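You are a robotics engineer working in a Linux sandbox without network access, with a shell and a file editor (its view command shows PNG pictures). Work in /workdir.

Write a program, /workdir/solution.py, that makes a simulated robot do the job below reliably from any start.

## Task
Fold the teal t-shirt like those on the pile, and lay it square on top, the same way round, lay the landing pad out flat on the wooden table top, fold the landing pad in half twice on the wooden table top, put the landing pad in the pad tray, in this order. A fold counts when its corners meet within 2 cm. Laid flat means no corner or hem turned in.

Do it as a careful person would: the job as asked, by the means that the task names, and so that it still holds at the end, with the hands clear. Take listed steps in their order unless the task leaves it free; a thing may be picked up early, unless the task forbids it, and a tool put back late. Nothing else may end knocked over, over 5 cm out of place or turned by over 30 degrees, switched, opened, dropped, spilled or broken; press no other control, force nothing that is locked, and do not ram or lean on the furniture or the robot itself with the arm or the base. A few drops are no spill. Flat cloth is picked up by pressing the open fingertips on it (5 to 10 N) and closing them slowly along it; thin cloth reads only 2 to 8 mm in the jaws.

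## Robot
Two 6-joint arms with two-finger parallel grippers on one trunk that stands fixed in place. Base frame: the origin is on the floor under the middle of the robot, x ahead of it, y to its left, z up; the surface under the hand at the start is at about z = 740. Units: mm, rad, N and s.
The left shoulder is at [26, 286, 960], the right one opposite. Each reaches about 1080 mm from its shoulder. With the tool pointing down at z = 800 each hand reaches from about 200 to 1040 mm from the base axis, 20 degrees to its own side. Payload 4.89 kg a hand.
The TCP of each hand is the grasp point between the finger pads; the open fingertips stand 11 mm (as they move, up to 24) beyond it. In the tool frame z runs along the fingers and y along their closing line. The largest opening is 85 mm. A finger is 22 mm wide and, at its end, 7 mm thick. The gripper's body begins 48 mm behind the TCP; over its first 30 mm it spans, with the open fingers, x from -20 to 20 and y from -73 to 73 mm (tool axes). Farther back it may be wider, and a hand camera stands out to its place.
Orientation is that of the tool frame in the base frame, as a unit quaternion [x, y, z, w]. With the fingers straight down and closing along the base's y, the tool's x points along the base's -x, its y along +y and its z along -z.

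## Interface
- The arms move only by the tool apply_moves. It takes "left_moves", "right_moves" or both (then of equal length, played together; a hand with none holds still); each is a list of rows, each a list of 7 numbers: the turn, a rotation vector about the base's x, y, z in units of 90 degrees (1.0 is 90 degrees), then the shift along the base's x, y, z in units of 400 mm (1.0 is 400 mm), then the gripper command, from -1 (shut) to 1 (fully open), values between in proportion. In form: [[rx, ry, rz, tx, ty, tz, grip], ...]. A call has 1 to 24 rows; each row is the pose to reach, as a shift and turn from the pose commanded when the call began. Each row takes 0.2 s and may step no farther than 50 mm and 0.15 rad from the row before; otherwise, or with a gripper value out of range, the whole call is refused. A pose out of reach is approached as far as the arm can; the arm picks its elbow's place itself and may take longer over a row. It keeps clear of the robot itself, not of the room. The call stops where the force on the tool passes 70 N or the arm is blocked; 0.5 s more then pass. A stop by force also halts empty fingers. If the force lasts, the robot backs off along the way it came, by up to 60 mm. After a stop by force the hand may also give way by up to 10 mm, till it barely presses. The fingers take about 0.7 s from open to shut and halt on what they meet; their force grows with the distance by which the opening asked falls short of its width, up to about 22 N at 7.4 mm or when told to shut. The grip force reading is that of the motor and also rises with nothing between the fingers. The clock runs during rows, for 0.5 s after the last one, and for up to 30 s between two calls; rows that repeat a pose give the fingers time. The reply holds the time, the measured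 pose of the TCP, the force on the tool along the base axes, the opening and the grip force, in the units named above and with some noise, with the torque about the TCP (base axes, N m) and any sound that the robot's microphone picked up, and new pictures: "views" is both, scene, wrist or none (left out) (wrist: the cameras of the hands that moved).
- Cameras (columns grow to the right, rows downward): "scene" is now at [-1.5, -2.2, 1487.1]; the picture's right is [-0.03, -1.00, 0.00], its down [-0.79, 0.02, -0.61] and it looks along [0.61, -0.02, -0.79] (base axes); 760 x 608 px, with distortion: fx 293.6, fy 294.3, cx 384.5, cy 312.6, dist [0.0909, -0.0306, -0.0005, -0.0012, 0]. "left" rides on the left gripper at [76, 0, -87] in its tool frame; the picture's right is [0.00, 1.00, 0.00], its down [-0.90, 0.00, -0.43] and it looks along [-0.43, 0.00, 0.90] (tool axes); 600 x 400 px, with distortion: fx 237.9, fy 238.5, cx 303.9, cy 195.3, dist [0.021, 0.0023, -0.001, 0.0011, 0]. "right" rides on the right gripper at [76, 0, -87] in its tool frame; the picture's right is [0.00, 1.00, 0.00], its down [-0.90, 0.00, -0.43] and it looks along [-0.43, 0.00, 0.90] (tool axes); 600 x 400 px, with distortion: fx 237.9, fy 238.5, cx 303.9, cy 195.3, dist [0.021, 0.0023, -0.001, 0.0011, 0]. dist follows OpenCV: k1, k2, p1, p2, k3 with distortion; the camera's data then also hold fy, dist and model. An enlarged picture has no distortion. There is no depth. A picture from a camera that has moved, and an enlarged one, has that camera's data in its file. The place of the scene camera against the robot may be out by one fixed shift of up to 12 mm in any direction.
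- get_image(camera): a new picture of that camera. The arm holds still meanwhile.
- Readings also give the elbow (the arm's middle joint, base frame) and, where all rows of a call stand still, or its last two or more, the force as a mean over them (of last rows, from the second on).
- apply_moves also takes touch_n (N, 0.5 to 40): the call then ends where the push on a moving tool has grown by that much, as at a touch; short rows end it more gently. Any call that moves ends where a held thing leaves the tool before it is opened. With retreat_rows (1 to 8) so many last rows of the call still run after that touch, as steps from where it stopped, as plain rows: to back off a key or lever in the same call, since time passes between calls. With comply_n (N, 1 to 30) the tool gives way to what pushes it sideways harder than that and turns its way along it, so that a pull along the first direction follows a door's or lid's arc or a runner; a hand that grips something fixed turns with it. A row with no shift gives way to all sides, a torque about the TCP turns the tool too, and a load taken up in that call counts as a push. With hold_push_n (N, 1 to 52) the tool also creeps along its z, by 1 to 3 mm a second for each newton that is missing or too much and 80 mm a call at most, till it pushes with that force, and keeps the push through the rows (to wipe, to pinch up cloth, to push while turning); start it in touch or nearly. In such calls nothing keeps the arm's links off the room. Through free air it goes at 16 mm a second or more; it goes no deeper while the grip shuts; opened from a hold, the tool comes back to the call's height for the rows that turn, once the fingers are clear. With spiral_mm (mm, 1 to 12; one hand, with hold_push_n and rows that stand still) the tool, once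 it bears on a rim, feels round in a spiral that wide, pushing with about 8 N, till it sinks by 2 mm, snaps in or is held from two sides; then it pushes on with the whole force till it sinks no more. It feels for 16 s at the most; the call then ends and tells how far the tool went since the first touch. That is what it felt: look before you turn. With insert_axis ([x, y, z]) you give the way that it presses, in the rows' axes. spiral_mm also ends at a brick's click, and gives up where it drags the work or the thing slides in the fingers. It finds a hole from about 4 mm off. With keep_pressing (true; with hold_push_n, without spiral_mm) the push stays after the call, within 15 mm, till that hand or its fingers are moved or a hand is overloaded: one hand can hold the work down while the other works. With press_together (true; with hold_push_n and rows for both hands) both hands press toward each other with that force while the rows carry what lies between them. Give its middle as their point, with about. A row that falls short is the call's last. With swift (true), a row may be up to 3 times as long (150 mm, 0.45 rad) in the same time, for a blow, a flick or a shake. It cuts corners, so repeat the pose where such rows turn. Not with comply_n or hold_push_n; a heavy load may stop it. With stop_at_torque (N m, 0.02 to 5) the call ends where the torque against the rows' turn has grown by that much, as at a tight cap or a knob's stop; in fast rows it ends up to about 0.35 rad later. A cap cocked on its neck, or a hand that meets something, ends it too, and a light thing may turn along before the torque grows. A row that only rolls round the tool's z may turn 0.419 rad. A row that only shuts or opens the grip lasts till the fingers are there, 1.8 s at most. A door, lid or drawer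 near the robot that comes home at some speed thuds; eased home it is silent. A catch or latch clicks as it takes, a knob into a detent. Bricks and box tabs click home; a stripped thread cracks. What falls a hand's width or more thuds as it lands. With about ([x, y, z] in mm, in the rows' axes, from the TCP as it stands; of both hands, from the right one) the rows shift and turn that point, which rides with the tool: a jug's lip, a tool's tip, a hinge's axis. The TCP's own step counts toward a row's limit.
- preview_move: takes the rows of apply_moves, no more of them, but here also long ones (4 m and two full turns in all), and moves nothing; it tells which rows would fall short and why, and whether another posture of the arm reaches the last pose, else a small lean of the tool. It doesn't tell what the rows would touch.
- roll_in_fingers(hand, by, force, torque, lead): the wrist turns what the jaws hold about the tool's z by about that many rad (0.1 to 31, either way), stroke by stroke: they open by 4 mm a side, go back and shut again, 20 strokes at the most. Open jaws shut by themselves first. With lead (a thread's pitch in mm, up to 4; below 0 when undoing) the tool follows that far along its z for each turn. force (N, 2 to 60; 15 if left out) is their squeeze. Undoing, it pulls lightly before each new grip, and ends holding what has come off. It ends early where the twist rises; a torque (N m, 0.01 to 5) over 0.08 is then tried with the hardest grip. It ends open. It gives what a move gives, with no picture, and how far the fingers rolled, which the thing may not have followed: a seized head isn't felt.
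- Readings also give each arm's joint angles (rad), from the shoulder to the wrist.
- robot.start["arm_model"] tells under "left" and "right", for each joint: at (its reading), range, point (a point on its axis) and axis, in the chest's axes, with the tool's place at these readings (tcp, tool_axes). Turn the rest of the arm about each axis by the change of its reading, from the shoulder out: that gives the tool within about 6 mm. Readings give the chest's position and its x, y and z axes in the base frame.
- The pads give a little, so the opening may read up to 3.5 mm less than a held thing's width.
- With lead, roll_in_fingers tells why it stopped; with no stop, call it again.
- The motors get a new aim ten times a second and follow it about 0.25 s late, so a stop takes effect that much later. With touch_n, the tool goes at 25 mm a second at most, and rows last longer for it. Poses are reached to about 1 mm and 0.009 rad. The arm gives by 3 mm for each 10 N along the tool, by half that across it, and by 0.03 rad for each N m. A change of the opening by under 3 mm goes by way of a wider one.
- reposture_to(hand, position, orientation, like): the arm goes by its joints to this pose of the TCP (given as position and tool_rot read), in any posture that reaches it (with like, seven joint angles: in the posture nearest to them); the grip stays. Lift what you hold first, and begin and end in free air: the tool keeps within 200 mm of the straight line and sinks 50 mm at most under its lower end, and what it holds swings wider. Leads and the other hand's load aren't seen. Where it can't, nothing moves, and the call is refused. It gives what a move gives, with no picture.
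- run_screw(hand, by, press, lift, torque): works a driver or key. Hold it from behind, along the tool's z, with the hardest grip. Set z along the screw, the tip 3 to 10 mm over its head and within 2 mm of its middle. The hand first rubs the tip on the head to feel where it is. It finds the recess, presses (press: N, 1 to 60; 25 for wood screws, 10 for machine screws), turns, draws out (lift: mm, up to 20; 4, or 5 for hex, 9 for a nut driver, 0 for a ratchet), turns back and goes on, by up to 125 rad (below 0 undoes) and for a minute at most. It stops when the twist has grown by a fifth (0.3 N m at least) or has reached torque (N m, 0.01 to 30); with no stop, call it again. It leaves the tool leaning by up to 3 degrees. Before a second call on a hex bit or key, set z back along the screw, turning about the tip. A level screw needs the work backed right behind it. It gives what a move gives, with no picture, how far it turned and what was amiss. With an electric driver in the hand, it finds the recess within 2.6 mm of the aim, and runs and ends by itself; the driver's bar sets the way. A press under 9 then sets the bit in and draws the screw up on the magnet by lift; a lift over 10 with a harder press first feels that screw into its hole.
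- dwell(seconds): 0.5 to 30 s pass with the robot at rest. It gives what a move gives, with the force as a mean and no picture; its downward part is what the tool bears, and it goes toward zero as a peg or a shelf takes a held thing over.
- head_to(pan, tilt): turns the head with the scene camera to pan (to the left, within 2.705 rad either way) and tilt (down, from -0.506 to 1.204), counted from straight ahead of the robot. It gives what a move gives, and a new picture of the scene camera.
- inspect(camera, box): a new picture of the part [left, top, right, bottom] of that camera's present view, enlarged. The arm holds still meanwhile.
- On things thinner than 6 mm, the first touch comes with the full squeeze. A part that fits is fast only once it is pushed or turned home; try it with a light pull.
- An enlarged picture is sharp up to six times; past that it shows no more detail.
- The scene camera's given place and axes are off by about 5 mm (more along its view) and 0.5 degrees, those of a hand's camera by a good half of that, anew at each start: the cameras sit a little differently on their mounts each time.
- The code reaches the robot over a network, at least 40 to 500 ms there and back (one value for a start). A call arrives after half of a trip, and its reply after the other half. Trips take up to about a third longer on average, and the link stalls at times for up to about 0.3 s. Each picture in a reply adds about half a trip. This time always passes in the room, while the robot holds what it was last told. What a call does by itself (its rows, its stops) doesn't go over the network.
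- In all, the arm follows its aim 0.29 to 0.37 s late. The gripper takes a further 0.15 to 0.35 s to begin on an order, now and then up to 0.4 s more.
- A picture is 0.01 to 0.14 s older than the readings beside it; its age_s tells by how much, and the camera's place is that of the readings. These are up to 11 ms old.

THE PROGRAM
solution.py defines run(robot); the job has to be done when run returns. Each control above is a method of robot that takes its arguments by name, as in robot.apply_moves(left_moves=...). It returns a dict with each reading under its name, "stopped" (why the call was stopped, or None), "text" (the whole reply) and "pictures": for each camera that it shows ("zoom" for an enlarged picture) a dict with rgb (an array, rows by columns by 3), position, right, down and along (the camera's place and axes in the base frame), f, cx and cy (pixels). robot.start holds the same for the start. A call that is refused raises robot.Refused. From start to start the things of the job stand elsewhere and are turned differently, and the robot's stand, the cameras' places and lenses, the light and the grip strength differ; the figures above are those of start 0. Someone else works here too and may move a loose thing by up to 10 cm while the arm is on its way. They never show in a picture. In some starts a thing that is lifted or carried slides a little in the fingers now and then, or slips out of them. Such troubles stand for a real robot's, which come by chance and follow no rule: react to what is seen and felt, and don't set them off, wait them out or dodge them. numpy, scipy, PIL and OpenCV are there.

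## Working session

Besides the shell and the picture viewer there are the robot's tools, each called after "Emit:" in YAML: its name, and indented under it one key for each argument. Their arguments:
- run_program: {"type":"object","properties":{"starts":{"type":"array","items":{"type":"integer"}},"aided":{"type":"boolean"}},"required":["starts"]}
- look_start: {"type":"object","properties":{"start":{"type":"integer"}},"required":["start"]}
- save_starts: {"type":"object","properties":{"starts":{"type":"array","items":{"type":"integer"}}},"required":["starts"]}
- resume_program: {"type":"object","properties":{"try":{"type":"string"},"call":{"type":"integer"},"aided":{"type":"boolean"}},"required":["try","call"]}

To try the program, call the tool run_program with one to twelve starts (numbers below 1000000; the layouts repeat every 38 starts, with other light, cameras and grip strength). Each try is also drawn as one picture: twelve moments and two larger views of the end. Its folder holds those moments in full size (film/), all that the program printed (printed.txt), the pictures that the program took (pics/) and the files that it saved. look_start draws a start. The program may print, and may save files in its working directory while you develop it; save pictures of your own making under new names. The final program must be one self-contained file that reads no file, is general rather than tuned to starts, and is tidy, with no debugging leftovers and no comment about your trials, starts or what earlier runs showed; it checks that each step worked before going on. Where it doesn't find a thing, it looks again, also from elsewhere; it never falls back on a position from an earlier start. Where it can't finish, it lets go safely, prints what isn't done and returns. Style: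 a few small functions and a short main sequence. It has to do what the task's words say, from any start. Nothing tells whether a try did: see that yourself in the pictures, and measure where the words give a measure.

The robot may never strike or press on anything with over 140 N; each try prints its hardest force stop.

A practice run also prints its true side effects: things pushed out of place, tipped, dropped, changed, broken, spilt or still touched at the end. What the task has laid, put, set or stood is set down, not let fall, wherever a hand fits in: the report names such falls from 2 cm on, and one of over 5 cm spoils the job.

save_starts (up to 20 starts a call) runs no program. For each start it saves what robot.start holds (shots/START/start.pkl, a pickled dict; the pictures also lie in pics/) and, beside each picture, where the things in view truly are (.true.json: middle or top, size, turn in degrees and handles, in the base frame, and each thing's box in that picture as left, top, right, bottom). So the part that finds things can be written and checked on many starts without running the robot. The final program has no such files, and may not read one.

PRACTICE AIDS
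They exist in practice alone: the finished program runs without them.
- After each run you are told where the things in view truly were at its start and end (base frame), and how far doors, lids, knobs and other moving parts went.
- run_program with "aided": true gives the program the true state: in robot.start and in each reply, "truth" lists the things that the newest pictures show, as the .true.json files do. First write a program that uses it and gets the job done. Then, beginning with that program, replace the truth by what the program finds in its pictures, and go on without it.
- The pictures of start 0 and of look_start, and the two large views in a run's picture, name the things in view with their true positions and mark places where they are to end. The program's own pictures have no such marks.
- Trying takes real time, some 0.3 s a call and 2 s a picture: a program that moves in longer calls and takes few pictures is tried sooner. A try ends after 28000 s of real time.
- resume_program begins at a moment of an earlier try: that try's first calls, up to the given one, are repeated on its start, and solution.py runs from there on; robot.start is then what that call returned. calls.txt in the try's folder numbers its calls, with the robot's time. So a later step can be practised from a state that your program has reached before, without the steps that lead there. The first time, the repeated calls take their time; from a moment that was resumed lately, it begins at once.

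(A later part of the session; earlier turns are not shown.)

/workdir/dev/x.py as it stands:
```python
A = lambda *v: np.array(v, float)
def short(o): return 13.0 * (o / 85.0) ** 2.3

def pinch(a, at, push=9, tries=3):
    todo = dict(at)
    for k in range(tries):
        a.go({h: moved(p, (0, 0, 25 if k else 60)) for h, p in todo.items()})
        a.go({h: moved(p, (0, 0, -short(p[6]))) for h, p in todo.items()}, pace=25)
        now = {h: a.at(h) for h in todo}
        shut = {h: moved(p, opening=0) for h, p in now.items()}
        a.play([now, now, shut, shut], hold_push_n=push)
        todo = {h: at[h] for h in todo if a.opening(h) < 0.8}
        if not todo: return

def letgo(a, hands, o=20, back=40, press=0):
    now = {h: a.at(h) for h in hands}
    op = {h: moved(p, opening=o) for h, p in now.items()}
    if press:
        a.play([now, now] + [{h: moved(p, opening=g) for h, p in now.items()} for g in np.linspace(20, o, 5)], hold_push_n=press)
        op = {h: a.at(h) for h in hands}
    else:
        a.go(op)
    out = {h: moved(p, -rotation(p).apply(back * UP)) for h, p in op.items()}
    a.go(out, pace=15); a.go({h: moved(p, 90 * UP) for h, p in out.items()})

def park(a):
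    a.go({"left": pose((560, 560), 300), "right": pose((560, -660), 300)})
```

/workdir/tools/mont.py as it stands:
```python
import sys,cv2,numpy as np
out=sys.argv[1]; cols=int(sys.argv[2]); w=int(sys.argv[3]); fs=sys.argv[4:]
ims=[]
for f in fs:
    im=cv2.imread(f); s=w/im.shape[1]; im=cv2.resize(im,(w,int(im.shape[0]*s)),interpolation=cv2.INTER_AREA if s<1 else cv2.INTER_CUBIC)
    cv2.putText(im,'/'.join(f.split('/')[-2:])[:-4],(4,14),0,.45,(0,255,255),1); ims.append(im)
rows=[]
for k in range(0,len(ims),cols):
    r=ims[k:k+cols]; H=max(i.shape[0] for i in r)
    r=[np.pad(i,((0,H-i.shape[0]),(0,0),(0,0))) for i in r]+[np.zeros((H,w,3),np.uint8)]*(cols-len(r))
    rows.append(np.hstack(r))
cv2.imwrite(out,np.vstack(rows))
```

Emit:
run_program:
  starts: [14,52,90,128,166,204,24,62,100,138,176,1]
  aided: true

```text
start 14: the program ran to its end; ended at 90 s after 35 calls; force stops 0; side effects: none; picture: runs/008_start14/film.png
truly, at the start (base frame, mm): teal t-shirt middle [556.0, -100.0, 742.0], its own corners (two of the hem, then the upper outer ends) [[325.0, 67.0, 742.0], [325.0, -266.0, 742.0], [671.0, -352.0, 743.0], [671.0, 152.0, 743.0]], the middle of its top edge [759.0, -100.0, 742.0], 100% lying open; landing pad middle [453.0, 269.0, 755.0], its own corners [[346.0, 383.0, 754.0], [343.0, 173.0, 741.0], [559.0, 177.0, 741.0], [557.0, 368.0, 741.0]], 35% lying open; wooden table top top [655.0, -100.0, 740.0], turned -90.0 degrees; pad tray top [738.0, 490.0, 744.0], turned -5.0 degrees; pad tray middle [738.0, 490.0, 757.0], turned -5.0 degrees; folded teal t-shirt middle [495.0, -505.0, 771.0], turned -89.0 degrees
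truly, at the end (base frame, mm): teal t-shirt middle [503.0, -513.0, 804.0], its own corners (two of the hem, then the upper outer ends) [[630.0, -516.0, 749.0], [587.0, -554.0, 793.0], [566.0, -497.0, 807.0], [532.0, -540.0, 803.0]], the middle of its top edge [582.0, -531.0, 798.0], 23% lying open; landing pad middle [453.0, 269.0, 755.0], its own corners [[346.0, 383.0, 754.0], [343.0, 173.0, 741.0], [559.0, 177.0, 741.0], [557.0, 368.0, 741.0]], 35% lying open; wooden table top top [655.0, -100.0, 740.0], turned -90.0 degrees; pad tray top [738.0, 490.0, 744.0], turned -5.0 degrees; folded teal t-shirt middle [495.0, -505.0, 771.0], turned -89.0 degrees; folded teal t-shirt middle [505.0, -501.0, 750.0], turned -91.0 degrees; pad tray middle [738.0, 490.0, 757.0], turned -5.0 degrees

start 52: the program ran to its end; ended at 110 s after 38 calls; force stops 0; side effects: none; picture: runs/008_start52/film.png
truly, at the start (base frame, mm): teal t-shirt middle [556.0, -100.0, 742.0], its own corners (two of the hem, then the upper outer ends) [[325.0, 67.0, 742.0], [325.0, -266.0, 742.0], [671.0, -352.0, 743.0], [671.0, 152.0, 743.0]], the middle of its top edge [759.0, -100.0, 742.0], 100% lying open; landing pad middle [453.0, 269.0, 755.0], its own corners [[346.0, 383.0, 754.0], [343.0, 173.0, 741.0], [559.0, 177.0, 741.0], [557.0, 368.0, 741.0]], 35% lying open; wooden table top top [655.0, -100.0, 740.0], turned -90.0 degrees; pad tray top [738.0, 490.0, 744.0], turned -5.0 degrees; pad tray middle [738.0, 490.0, 757.0], turned -5.0 degrees; folded teal t-shirt middle [495.0, -505.0, 771.0], turned -89.0 degrees
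truly, at the end (base frame, mm): teal t-shirt middle [494.0, -498.0, 802.0], its own corners (two of the hem, then the upper outer ends) [[608.0, -501.0, 790.0], [588.0, -572.0, 792.0], [545.0, -494.0, 798.0], [570.0, -493.0, 799.0]], the middle of its top edge [591.0, -506.0, 806.0], 24% lying open; landing pad middle [453.0, 269.0, 755.0], its own corners [[346.0, 383.0, 754.0], [343.0, 173.0, 741.0], [559.0, 177.0, 741.0], [557.0, 368.0, 741.0]], 35% lying open; wooden table top top [655.0, -100.0, 740.0], turned -90.0 degrees; pad tray top [738.0, 490.0, 744.0], turned -5.0 degrees; folded teal t-shirt middle [495.0, -505.0, 771.0], turned -89.0 degrees; folded teal t-shirt middle [505.0, -501.0, 750.0], turned -91.0 degrees; pad tray middle [738.0, 490.0, 757.0], turned -5.0 degrees

start 90: the program ran to its end; ended at 86 s after 34 calls; force stops 0; side effects: none; picture: runs/008_start90/film.png
truly, at the start (base frame, mm): teal t-shirt middle [556.0, -100.0, 742.0], its own corners (two of the hem, then the upper outer ends) [[325.0, 67.0, 742.0], [325.0, -266.0, 742.0], [671.0, -352.0, 743.0], [671.0, 152.0, 743.0]], the middle of its top edge [759.0, -100.0, 742.0], 100% lying open; landing pad middle [453.0, 269.0, 755.0], its own corners [[346.0, 383.0, 754.0], [343.0, 173.0, 741.0], [559.0, 177.0, 741.0], [557.0, 368.0, 741.0]], 35% lying open; wooden table top top [655.0, -100.0, 740.0], turned -90.0 degrees; pad tray top [738.0, 490.0, 744.0], turned -5.0 degrees; pad tray middle [738.0, 490.0, 757.0], turned -5.0 degrees; folded teal t-shirt middle [495.0, -505.0, 771.0], turned -89.0 degrees
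truly, at the end (base frame, mm): teal t-shirt middle [486.0, -505.0, 808.0], its own corners (two of the hem, then the upper outer ends) [[584.0, -482.0, 803.0], [577.0, -538.0, 797.0], [549.0, -497.0, 821.0], [532.0, -521.0, 834.0]], the middle of its top edge [586.0, -495.0, 845.0], 19% lying open; landing pad middle [453.0, 269.0, 755.0], its own corners [[346.0, 383.0, 754.0], [343.0, 173.0, 741.0], [559.0, 177.0, 741.0], [557.0, 368.0, 741.0]], 35% lying open; wooden table top top [655.0, -100.0, 740.0], turned -90.0 degrees; pad tray top [738.0, 490.0, 744.0], turned -5.0 degrees; folded teal t-shirt middle [495.0, -505.0, 771.0], turned -89.0 degrees; folded teal t-shirt middle [505.0, -501.0, 750.0], turned -91.0 degrees; pad tray middle [738.0, 490.0, 757.0], turned -5.0 degrees

start 128: the program ran to its end; ended at 105 s after 34 calls; force stops 0; side effects: none; picture: runs/008_start128/film.png
truly, at the start (base frame, mm): teal t-shirt middle [556.0, -100.0, 742.0], its own corners (two of the hem, then the upper outer ends) [[325.0, 67.0, 742.0], [325.0, -266.0, 742.0], [671.0, -352.0, 743.0], [671.0, 152.0, 743.0]], the middle of its top edge [759.0, -100.0, 742.0], 100% lying open; landing pad middle [453.0, 269.0, 755.0], its own corners [[346.0, 383.0, 754.0], [343.0, 173.0, 741.0], [559.0, 177.0, 741.0], [557.0, 368.0, 741.0]], 35% lying open; wooden table top top [655.0, -100.0, 740.0], turned -90.0 degrees; pad tray top [738.0, 490.0, 744.0], turned -5.0 degrees; pad tray middle [738.0, 490.0, 757.0], turned -5.0 degrees; folded teal t-shirt middle [495.0, -505.0, 771.0], turned -89.0 degrees; folded teal t-shirt middle [505.0, -501.0, 750.0], turned -91.0 degrees
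truly, at the end (base frame, mm): teal t-shirt middle [497.0, -498.0, 808.0], its own corners (two of the hem, then the upper outer ends) [[544.0, -466.0, 783.0], [549.0, -553.0, 783.0], [520.0, -512.0, 785.0], [515.0, -521.0, 805.0]], the middle of its top edge [520.0, -502.0, 783.0], 18% lying open; landing pad middle [453.0, 269.0, 755.0], its own corners [[346.0, 383.0, 754.0], [343.0, 173.0, 741.0], [559.0, 177.0, 741.0], [557.0, 368.0, 741.0]], 35% lying open; wooden table top top [655.0, -100.0, 740.0], turned -90.0 degrees; pad tray top [738.0, 490.0, 744.0], turned -5.0 degrees; folded teal t-shirt middle [495.0, -505.0, 771.0], turned -89.0 degrees; folded teal t-shirt middle [505.0, -501.0, 750.0], turned -91.0 degrees; pad tray middle [738.0, 490.0, 757.0], turned -5.0 degrees

start 166: the program ran to its end; ended at 86 s after 34 calls; force stops 0; side effects: none; picture: runs/008_start166/film.png
truly, at the start (base frame, mm): teal t-shirt middle [556.0, -100.0, 742.0], its own corners (two of the hem, then the upper outer ends) [[325.0, 67.0, 742.0], [325.0, -266.0, 742.0], [671.0, -352.0, 743.0], [671.0, 152.0, 743.0]], the middle of its top edge [759.0, -100.0, 742.0], 100% lying open; landing pad middle [453.0, 269.0, 755.0], its own corners [[346.0, 383.0, 754.0], [343.0, 173.0, 741.0], [559.0, 177.0, 741.0], [557.0, 368.0, 741.0]], 35% lying open; wooden table top top [655.0, -100.0, 740.0], turned -90.0 degrees; pad tray top [738.0, 490.0, 744.0], turned -5.0 degrees; pad tray middle [738.0, 490.0, 757.0], turned -5.0 degrees; folded teal t-shirt middle [495.0, -505.0, 771.0], turned -89.0 degrees; folded teal t-shirt middle [505.0, -501.0, 750.0], turned -91.0 degrees
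truly, at the end (base frame, mm): teal t-shirt middle [485.0, -509.0, 796.0], its own corners (two of the hem, then the upper outer ends) [[577.0, -408.0, 789.0], [564.0, -567.0, 783.0], [557.0, -501.0, 790.0], [521.0, -519.0, 800.0]], the middle of its top edge [587.0, -509.0, 783.0], 30% lying open; landing pad middle [453.0, 269.0, 755.0], its own corners [[346.0, 383.0, 754.0], [343.0, 173.0, 741.0], [559.0, 177.0, 741.0], [557.0, 368.0, 741.0]], 35% lying open; wooden table top top [655.0, -100.0, 740.0], turned -90.0 degrees; pad tray top [738.0, 490.0, 744.0], turned -5.0 degrees; folded teal t-shirt middle [495.0, -506.0, 771.0], turned -88.0 degrees; folded teal t-shirt middle [505.0, -501.0, 750.0], turned -91.0 degrees; pad tray middle [738.0, 490.0, 757.0], turned -5.0 degrees

start 204: the program ran to its end; ended at 88 s after 34 calls; force stops 0; side effects: none; picture: runs/008_start204/film.png
truly, at the start (base frame, mm): teal t-shirt middle [556.0, -100.0, 742.0], its own corners (two of the hem, then the upper outer ends) [[325.0, 67.0, 742.0], [325.0, -266.0, 742.0], [671.0, -352.0, 743.0], [671.0, 152.0, 743.0]], the middle of its top edge [759.0, -100.0, 742.0], 100% lying open; landing pad middle [453.0, 269.0, 755.0], its own corners [[346.0, 383.0, 754.0], [343.0, 173.0, 741.0], [559.0, 177.0, 741.0], [557.0, 368.0, 741.0]], 35% lying open; wooden table top top [655.0, -100.0, 740.0], turned -90.0 degrees; pad tray top [738.0, 490.0, 744.0], turned -5.0 degrees; pad tray middle [738.0, 490.0, 757.0], turned -5.0 degrees
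truly, at the end (base frame, mm): teal t-shirt middle [483.0, -500.0, 791.0], its own corners (two of the hem, then the upper outer ends) [[562.0, -381.0, 742.0], [576.0, -563.0, 783.0], [560.0, -507.0, 789.0], [537.0, -393.0, 764.0]], the middle of its top edge [579.0, -526.0, 785.0], 31% lying open; landing pad middle [453.0, 269.0, 755.0], its own corners [[346.0, 383.0, 754.0], [343.0, 173.0, 741.0], [559.0, 177.0, 741.0], [557.0, 368.0, 741.0]], 35% lying open; wooden table top top [655.0, -100.0, 740.0], turned -90.0 degrees; pad tray top [738.0, 490.0, 744.0], turned -5.0 degrees; folded teal t-shirt middle [495.0, -505.0, 771.0], turned -89.0 degrees; folded teal t-shirt middle [505.0, -501.0, 750.0], turned -91.0 degrees; pad tray middle [738.0, 490.0, 757.0], turned -5.0 degrees

start 24: the program ran to its end; ended at 93 s after 34 calls; force stops 0; side effects: none; picture: runs/008_start24/film.png
truly, at the start (base frame, mm): teal t-shirt middle [556.0, -200.0, 742.0], its own corners (two of the hem, then the upper outer ends) [[325.0, -33.0, 742.0], [325.0, -366.0, 742.0], [671.0, -452.0, 743.0], [671.0, 52.0, 743.0]], the middle of its top edge [759.0, -200.0, 742.0], 100% lying open; landing pad middle [462.0, 224.0, 741.0], its own corners [[285.0, 436.0, 741.0], [257.0, 56.0, 730.0], [630.0, 20.0, 751.0], [661.0, 400.0, 741.0]], 100% lying open; wooden table top top [655.0, -200.0, 740.0], turned -90.0 degrees; pad tray top [886.0, 439.0, 744.0], turned -91.0 degrees
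truly, at the end (base frame, mm): teal t-shirt middle [556.0, -200.0, 742.0], its own corners (two of the hem, then the upper outer ends) [[325.0, -33.0, 742.0], [325.0, -367.0, 742.0], [671.0, -452.0, 743.0], [671.0, 52.0, 743.0]], the middle of its top edge [759.0, -200.0, 742.0], 100% lying open; landing pad middle [909.0, 443.0, 762.0], its own corners [[872.0, 440.0, 745.0], [996.0, 352.0, 745.0], [932.0, 505.0, 745.0], [940.0, 477.0, 745.0]], 24% lying open; wooden table top top [655.0, -200.0, 740.0], turned -90.0 degrees; pad tray top [886.0, 439.0, 744.0], turned -91.0 degrees; pad tray middle [886.0, 439.0, 757.0], turned -91.0 degrees; folded teal t-shirt middle [495.0, -605.0, 771.0], turned -89.0 degrees; folded teal t-shirt middle [505.0, -601.0, 750.0], turned -91.0 degrees

start 62: the program ran to its end; ended at 87 s after 34 calls; force stops 0; side effects: none; picture: runs/008_start62/film.png
truly, at the start (base frame, mm): teal t-shirt middle [556.0, -200.0, 742.0], its own corners (two of the hem, then the upper outer ends) [[325.0, -33.0, 742.0], [325.0, -366.0, 742.0], [671.0, -452.0, 743.0], [671.0, 52.0, 743.0]], the middle of its top edge [759.0, -200.0, 742.0], 100% lying open; landing pad middle [462.0, 224.0, 741.0], its own corners [[285.0, 436.0, 741.0], [257.0, 56.0, 730.0], [630.0, 20.0, 751.0], [661.0, 400.0, 741.0]], 100% lying open; wooden table top top [655.0, -200.0, 740.0], turned -90.0 degrees; pad tray top [886.0, 439.0, 744.0], turned -91.0 degrees
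truly, at the end (base frame, mm): teal t-shirt middle [556.0, -200.0, 742.0], its own corners (two of the hem, then the upper outer ends) [[325.0, -33.0, 742.0], [325.0, -367.0, 742.0], [671.0, -452.0, 743.0], [671.0, 52.0, 743.0]], the middle of its top edge [759.0, -200.0, 742.0], 100% lying open; landing pad middle [887.0, 421.0, 762.0], its own corners [[951.0, 421.0, 745.0], [956.0, 374.0, 761.0], [773.0, 382.0, 745.0], [758.0, 404.0, 756.0]], 22% lying open; wooden table top top [655.0, -200.0, 740.0], turned -90.0 degrees; pad tray top [886.0, 439.0, 744.0], turned -91.0 degrees; pad tray middle [886.0, 439.0, 757.0], turned -91.0 degrees; folded teal t-shirt middle [495.0, -605.0, 771.0], turned -89.0 degrees; folded teal t-shirt middle [505.0, -601.0, 750.0], turned -91.0 degrees

start 100: the program ran to its end; ended at 100 s after 34 calls; force stops 0; side effects: none; picture: runs/008_start100/film.png
truly, at the start (base frame, mm): teal t-shirt middle [556.0, -200.0, 742.0], its own corners (two of the hem, then the upper outer ends) [[325.0, -33.0, 742.0], [325.0, -366.0, 742.0], [671.0, -452.0, 743.0], [671.0, 52.0, 743.0]], the middle of its top edge [759.0, -200.0, 742.0], 100% lying open; landing pad middle [462.0, 224.0, 741.0], its own corners [[285.0, 436.0, 741.0], [257.0, 56.0, 730.0], [630.0, 20.0, 751.0], [661.0, 400.0, 741.0]], 100% lying open; wooden table top top [655.0, -200.0, 740.0], turned -90.0 degrees; pad tray top [886.0, 439.0, 744.0], turned -91.0 degrees; pad tray middle [886.0, 439.0, 757.0], turned -91.0 degrees
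truly, at the end (base frame, mm): teal t-shirt middle [556.0, -200.0, 742.0], its own corners (two of the hem, then the upper outer ends) [[325.0, -33.0, 742.0], [325.0, -367.0, 742.0], [671.0, -452.0, 743.0], [671.0, 52.0, 743.0]], the middle of its top edge [759.0, -200.0, 742.0], 100% lying open; landing pad middle [907.0, 463.0, 763.0], its own corners [[886.0, 560.0, 745.0], [924.0, 518.0, 769.0], [758.0, 437.0, 745.0], [957.0, 472.0, 745.0]], 23% lying open; wooden table top top [655.0, -200.0, 740.0], turned -90.0 degrees; pad tray top [886.0, 439.0, 744.0], turned -91.0 degrees; pad tray middle [886.0, 439.0, 757.0], turned -91.0 degrees; folded teal t-shirt middle [495.0, -605.0, 771.0], turned -89.0 degrees; folded teal t-shirt middle [505.0, -601.0, 750.0], turned -91.0 degrees

start 138: the program ran to its end; ended at 106 s after 37 calls; force stops 0; side effects: none; picture: runs/008_start138/film.png
truly, at the start (base frame, mm): teal t-shirt middle [556.0, -200.0, 742.0], its own corners (two of the hem, then the upper outer ends) [[325.0, -33.0, 742.0], [325.0, -366.0, 742.0], [671.0, -452.0, 743.0], [671.0, 53.0, 743.0]], the middle of its top edge [759.0, -200.0, 742.0], 100% lying open; landing pad middle [462.0, 224.0, 741.0], its own corners [[285.0, 437.0, 741.0], [257.0, 56.0, 730.0], [630.0, 20.0, 751.0], [661.0, 400.0, 741.0]], 100% lying open; wooden table top top [655.0, -200.0, 740.0], turned -90.0 degrees; pad tray top [886.0, 439.0, 744.0], turned -91.0 degrees
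truly, at the end (base frame, mm): teal t-shirt middle [556.0, -200.0, 742.0], its own corners (two of the hem, then the upper outer ends) [[325.0, -33.0, 742.0], [325.0, -366.0, 742.0], [671.0, -452.0, 743.0], [671.0, 53.0, 743.0]], the middle of its top edge [759.0, -200.0, 742.0], 100% lying open; landing pad middle [877.0, 452.0, 758.0], its own corners [[953.0, 475.0, 745.0], [987.0, 524.0, 748.0], [937.0, 524.0, 745.0], [913.0, 498.0, 745.0]], 29% lying open; wooden table top top [655.0, -200.0, 740.0], turned -90.0 degrees; pad tray top [886.0, 439.0, 744.0], turned -91.0 degrees; pad tray middle [886.0, 439.0, 757.0], turned -91.0 degrees; folded teal t-shirt middle [495.0, -604.0, 771.0], turned -89.0 degrees; folded teal t-shirt middle [505.0, -600.0, 750.0], turned -91.0 degrees

start 176: the program ran to its end; ended at 102 s after 34 calls; force stops 0; side effects: none; picture: runs/008_start176/film.png
truly, at the start (base frame, mm): teal t-shirt middle [556.0, -200.0, 742.0], its own corners (two of the hem, then the upper outer ends) [[325.0, -33.0, 742.0], [325.0, -366.0, 742.0], [671.0, -452.0, 743.0], [671.0, 52.0, 743.0]], the middle of its top edge [759.0, -200.0, 742.0], 100% lying open; landing pad middle [462.0, 224.0, 741.0], its own corners [[285.0, 436.0, 741.0], [257.0, 56.0, 730.0], [630.0, 20.0, 751.0], [661.0, 400.0, 741.0]], 100% lying open; wooden table top top [655.0, -200.0, 740.0], turned -90.0 degrees; pad tray top [886.0, 439.0, 744.0], turned -91.0 degrees; pad tray middle [886.0, 439.0, 757.0], turned -91.0 degrees
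truly, at the end (base frame, mm): teal t-shirt middle [556.0, -200.0, 742.0], its own corners (two of the hem, then the upper outer ends) [[325.0, -33.0, 742.0], [325.0, -367.0, 742.0], [671.0, -452.0, 743.0], [671.0, 52.0, 743.0]], the middle of its top edge [759.0, -200.0, 742.0], 100% lying open; landing pad middle [776.0, 423.0, 761.0], its own corners [[570.0, 324.0, 741.0], [729.0, 369.0, 750.0], [878.0, 382.0, 752.0], [750.0, 504.0, 741.0]], 32% lying open; wooden table top top [655.0, -200.0, 740.0], turned -90.0 degrees; pad tray top [886.0, 439.0, 744.0], turned -91.0 degrees; pad tray middle [886.0, 439.0, 757.0], turned -91.0 degrees; folded teal t-shirt middle [495.0, -605.0, 771.0], turned -89.0 degrees; folded teal t-shirt middle [505.0, -601.0, 750.0], turned -91.0 degrees

start 1: the program ran to its end; ended at 52 s after 251 calls; force stops 0; side effects: none; picture: runs/008_start1/film.png
truly, at the start (base frame, mm): teal t-shirt middle [456.0, -250.0, 742.0], its own corners (two of the hem, then the upper outer ends) [[225.0, -83.0, 742.0], [225.0, -416.0, 742.0], [571.0, -502.0, 743.0], [571.0, 2.0, 743.0]], the middle of its top edge [659.0, -250.0, 742.0], 100% lying open; landing pad middle [353.0, 119.0, 755.0], its own corners [[246.0, 233.0, 754.0], [243.0, 23.0, 741.0], [459.0, 27.0, 741.0], [457.0, 218.0, 741.0]], 35% lying open; wooden table top top [555.0, -250.0, 740.0], turned -90.0 degrees; pad tray top [665.0, 365.0, 744.0], turned -89.0 degrees; pad tray middle [665.0, 365.0, 757.0], turned -89.0 degrees
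truly, at the end (base frame, mm): teal t-shirt middle [456.0, -250.0, 742.0], its own corners (two of the hem, then the upper outer ends) [[225.0, -83.0, 742.0], [225.0, -416.0, 742.0], [571.0, -502.0, 743.0], [571.0, 2.0, 743.0]], the middle of its top edge [659.0, -250.0, 742.0], 100% lying open; landing pad middle [353.0, 119.0, 755.0], its own corners [[246.0, 233.0, 754.0], [243.0, 23.0, 741.0], [459.0, 27.0, 741.0], [457.0, 218.0, 741.0]], 35% lying open; wooden table top top [555.0, -250.0, 740.0], turned -90.0 degrees; pad tray top [665.0, 365.0, 744.0], turned -89.0 degrees; pad tray middle [665.0, 365.0, 757.0], turned -89.0 degrees
```

```bash
cd /workdir
grep -h "!" runs/008_start*/log.txt | cut -c1-170 | head -20; for s in 24 62 100 138 176; do grep -B8 "pic.*fold" runs/008_start$s/log.txt | grep "TRUE land\|hold" | cut -c1-130; echo; done; python3 tools/mont.py my/a.png 6 310 $(for n in 01 02 03 04 05; do ls runs/008_start{14,52,90,128,166,204}/$n*.png -U; done);  python3 tools/mont.py my/b.png 5 310 $(for n in 01 02 03 05; do ls runs/008_start{24,62,100,138,176}/$n*.png -U; done)
```

```text
   ! call 5 left hand out of reach, approached as far as the arm can: row 10 (row 10: the arm would meet the robot's body; short by 14.0 mm and 0.035 rad)
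   ! call 15 left hand out of reach, approached as far as the arm can: row 13 (row 13: the arm would meet the robot's body; short by 7.0 mm and 0.017 rad)
   ! call 17 left hand out of reach, approached as far as the arm can: row 1 (row 1: the arm would meet the robot's body; short by 5.0 mm and 0.0 rad)
   ! call 17 right hand out of reach, approached as far as the arm can: row 1 (row 1: the arm would meet the other arm; short by 12.0 mm and 0.0 rad)
   ! call 5 left hand out of reach, approached as far as the arm can: row 10 (row 10: the arm would meet the robot's body; short by 13.0 mm and 0.035 rad)
   ! call 15 left hand out of reach, approached as far as the arm can: row 13 (row 13: the arm would meet the robot's body; short by 5.0 mm and 0.017 rad)
   ! call 17 left hand out of reach, approached as far as the arm can: row 1 (row 1: the arm would meet the robot's body; short by 7.0 mm and 0.0 rad)
   ! call 17 right hand out of reach, approached as far as the arm can: row 1 (row 1: the arm would meet the other arm; short by 12.0 mm and 0.0 rad)
   ! call 18 left hand out of reach, approached as far as the arm can: row 1 (row 1: the arm would meet the robot's body; short by 36.0 mm and 0.0 rad)
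   ! call 28 right hand out of reach, approached as far as the arm can: row 12 (row 12: the arm would meet the robot's body; short by 17.0 mm and 0.035 rad)
   ! call 5 left hand out of reach, approached as far as the arm can: row 10 (row 10: the arm would meet the robot's body; short by 13.0 mm and 0.035 rad)
   ! call 14 left hand out of reach, approached as far as the arm can: row 5 (row 5: the arm would meet the other arm; short by 11.0 mm and 0.0 rad)
   ! call 15 left hand out of reach, approached as far as the arm can: row 20 (row 20: the arm would meet the robot's body; short by 8.0 mm and 0.017 rad)
   ! call 17 right hand out of reach, approached as far as the arm can: row 1 (row 1: the arm would meet the other arm; short by 10.0 mm and 0.0 rad)
   ! call 18 left hand out of reach, approached as far as the arm can: row 1 (row 1: the arm would meet the robot's body; short by 35.0 mm and 0.0 rad)
   ! call 5 left hand out of reach, approached as far as the arm can: row 10 (row 10: the arm would meet the robot's body; short by 14.0 mm and 0.035 rad)
   ! call 15 left hand out of reach, approached as far as the arm can: row 13 (row 13: the arm would meet the robot's body; short by 5.0 mm and 0.017 rad)
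   ! call 17 left hand out of reach, approached as far as the arm can: row 1 (row 1: the arm would meet the robot's body; short by 8.0 mm and 0.0 rad)
   ! call 17 right hand out of reach, approached as far as the arm can: row 1 (row 1: the arm would meet the other arm; short by 13.0 mm and 0.0 rad)
   ! call 18 left hand out of reach, approached as far as the arm can: row 1 (row 1: the arm would meet the robot's body; short by 39.0 mm and 0.0 rad)
    TRUE land [[[285,436,741],[257,56,730],[630,20,751],[661,400,741]],None,751,1]
   hold #3 t=12 w=24 l [472 399 766] F[1 0 2] o2.8 g12 r [444  55 766] F[-1  0  8] o2.6 g10
    TRUE land [[[310,436,741],[277,54,741],[607,21,749],[641,401,741]],None,759,0.91]
    TRUE land [[[466,466,766],[701,166,760],[712,162,763],[493,474,764]],None,949,0.11]
    TRUE land [[[474,466,741],[690,152,741],[706,154,741],[495,469,741]],None,823,0.43]
   hold #13 t=44 w=78 l [576 300 766] F[ 2 -2  9] o2.7 g7 r [451 215 766] F[0 2 8] o7.9 g32
    TRUE land [[[479,459,741],[680,153,741],[694,172,741],[515,455,741]],None,781,0.5]
    TRUE land [[[513,213,741],[502,122,741],[637,258,761],[633,256,759]],None,949,0.14]
    TRUE land [[[515,214,741],[502,123,741],[621,267,741],[599,281,741]],None,791,0.34]

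    TRUE land [[[285,436,741],[257,56,730],[630,20,751],[661,400,741]],None,751,1]
   hold #3 t=13 w=27 l [472 400 766] F[-4 -2 18] o2.6 g9 r [445  57 766] F[ 1 -2  8] o2.6 g10
    TRUE land [[[309,436,741],[276,54,741],[607,21,749],[640,401,741]],None,759,0.91]
    TRUE land [[[476,471,765],[706,166,761],[716,161,765],[492,470,763]],None,950,0.1]
    TRUE land [[[467,466,741],[691,157,741],[711,160,741],[479,456,741]],None,823,0.43]
    TRUE land [[[467,466,741],[691,157,741],[711,163,741],[483,456,741]],None,761,0.54]
   hold #13 t=42 w=82 l [574 300 767] F[-3 -3 10] o2.4 g17 r [452 210 766] F[1 2 8] o7.7 g35
    TRUE land [[[464,459,741],[683,160,741],[699,183,741],[510,447,741]],None,777,0.48]
    TRUE land [[[530,216,765],[526,158,741],[637,271,765],[631,262,761]],None,946,0.13]
    TRUE land [[[527,224,752],[526,159,741],[619,277,741],[617,265,741]],None,787,0.32]

    TRUE land [[[285,436,741],[257,56,730],[630,20,751],[661,400,741]],None,751,1]
   hold #3 t=13 w=27 l [472 399 766] F[ 1  1 12] o2.7 g22 r [445  57 766] F[ 2 -2  9] o3.7 g3
    TRUE land [[[309,436,741],[278,54,741],[608,21,749],[640,402,741]],None,759,0.91]
    TRUE land [[[469,468,766],[708,171,761],[719,167,764],[492,474,764]],None,950,0.11]
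    TRUE land [[[471,467,741],[696,160,741],[706,155,742],[486,466,742]],None,823,0.43]
   hold #13 t=45 w=82 l [578 300 767] F[1 1 9] o5.3 g3 r [456 214 766] F[2 1 7] o8.2 g18
    TRUE land [[[475,459,741],[688,163,741],[696,173,741],[506,451,741]],None,788,0.48]
    TRUE land [[[456,138,741],[554,115,741],[624,252,761],[624,258,759]],None,949,0.14]
    TRUE land [[[454,141,741],[551,92,741],[613,258,742],[612,269,741]],None,797,0.32]

    TRUE land [[[285,437,741],[257,56,730],[630,20,751],[661,400,741]],None,751,1]
   hold #3 t=13 w=27 l [472 399 766] F[1 0 0] o3.0 g5 r [444  56 766] F[2 1 4] o2.6 g10
    TRUE land [[[309,435,741],[277,54,741],[607,20,749],[640,401,741]],None,759,0.91]
    TRUE land [[[470,468,766],[703,165,760],[712,160,764],[491,471,763]],None,950,0.09]
    TRUE land [[[466,453,741],[688,153,741],[712,156,741],[478,452,741]],None,824,0.43]
    TRUE land [[[465,456,741],[685,154,741],[707,156,741],[476,451,741]],None,760,0.53]
    TRUE land [[[486,188,741],[613,185,741],[650,248,763],[636,285,761]],None,947,0.16]
    TRUE land [[[486,188,741],[598,170,770],[619,271,742],[626,302,743]],None,811,0.32]
    TRUE land [[[486,188,741],[599,171,768],[619,272,742],[626,301,746]],None,811,0.32]
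    TRUE land [[[486,188,741],[599,171,768],[619,272,742],[625,300,751]],None,811,0.32]

    TRUE land [[[285,436,741],[257,56,730],[630,20,751],[661,400,741]],None,751,1]
   hold #3 t=13 w=27 l [471 398 766] F[-9 -2 32] o2.8 g9 r [446  57 766] F[ 0 -2 10] o3.4 g5
    TRUE land [[[309,435,741],[278,54,741],[608,21,749],[640,402,741]],None,759,0.91]
    TRUE land [[[476,471,766],[704,165,761],[715,161,765],[490,470,764]],None,950,0.1]
    TRUE land [[[465,465,741],[689,157,741],[697,150,742],[481,463,742]],None,823,0.41]
    TRUE land [[[466,471,741],[682,155,741],[688,148,742],[482,469,742]],None,759,0.54]
    TRUE land [[[470,464,741],[673,161,741],[680,170,741],[499,454,741]],None,789,0.47]
    TRUE land [[[489,395,741],[613,221,741],[620,244,741],[530,389,741]],None,897,0.3]
    TRUE land [[[518,264,741],[607,219,741],[611,260,741],[569,288,741]],None,803,0.26]
    TRUE land [[[518,264,741],[606,218,741],[612,257,741],[569,288,741]],None,802,0.26]
```

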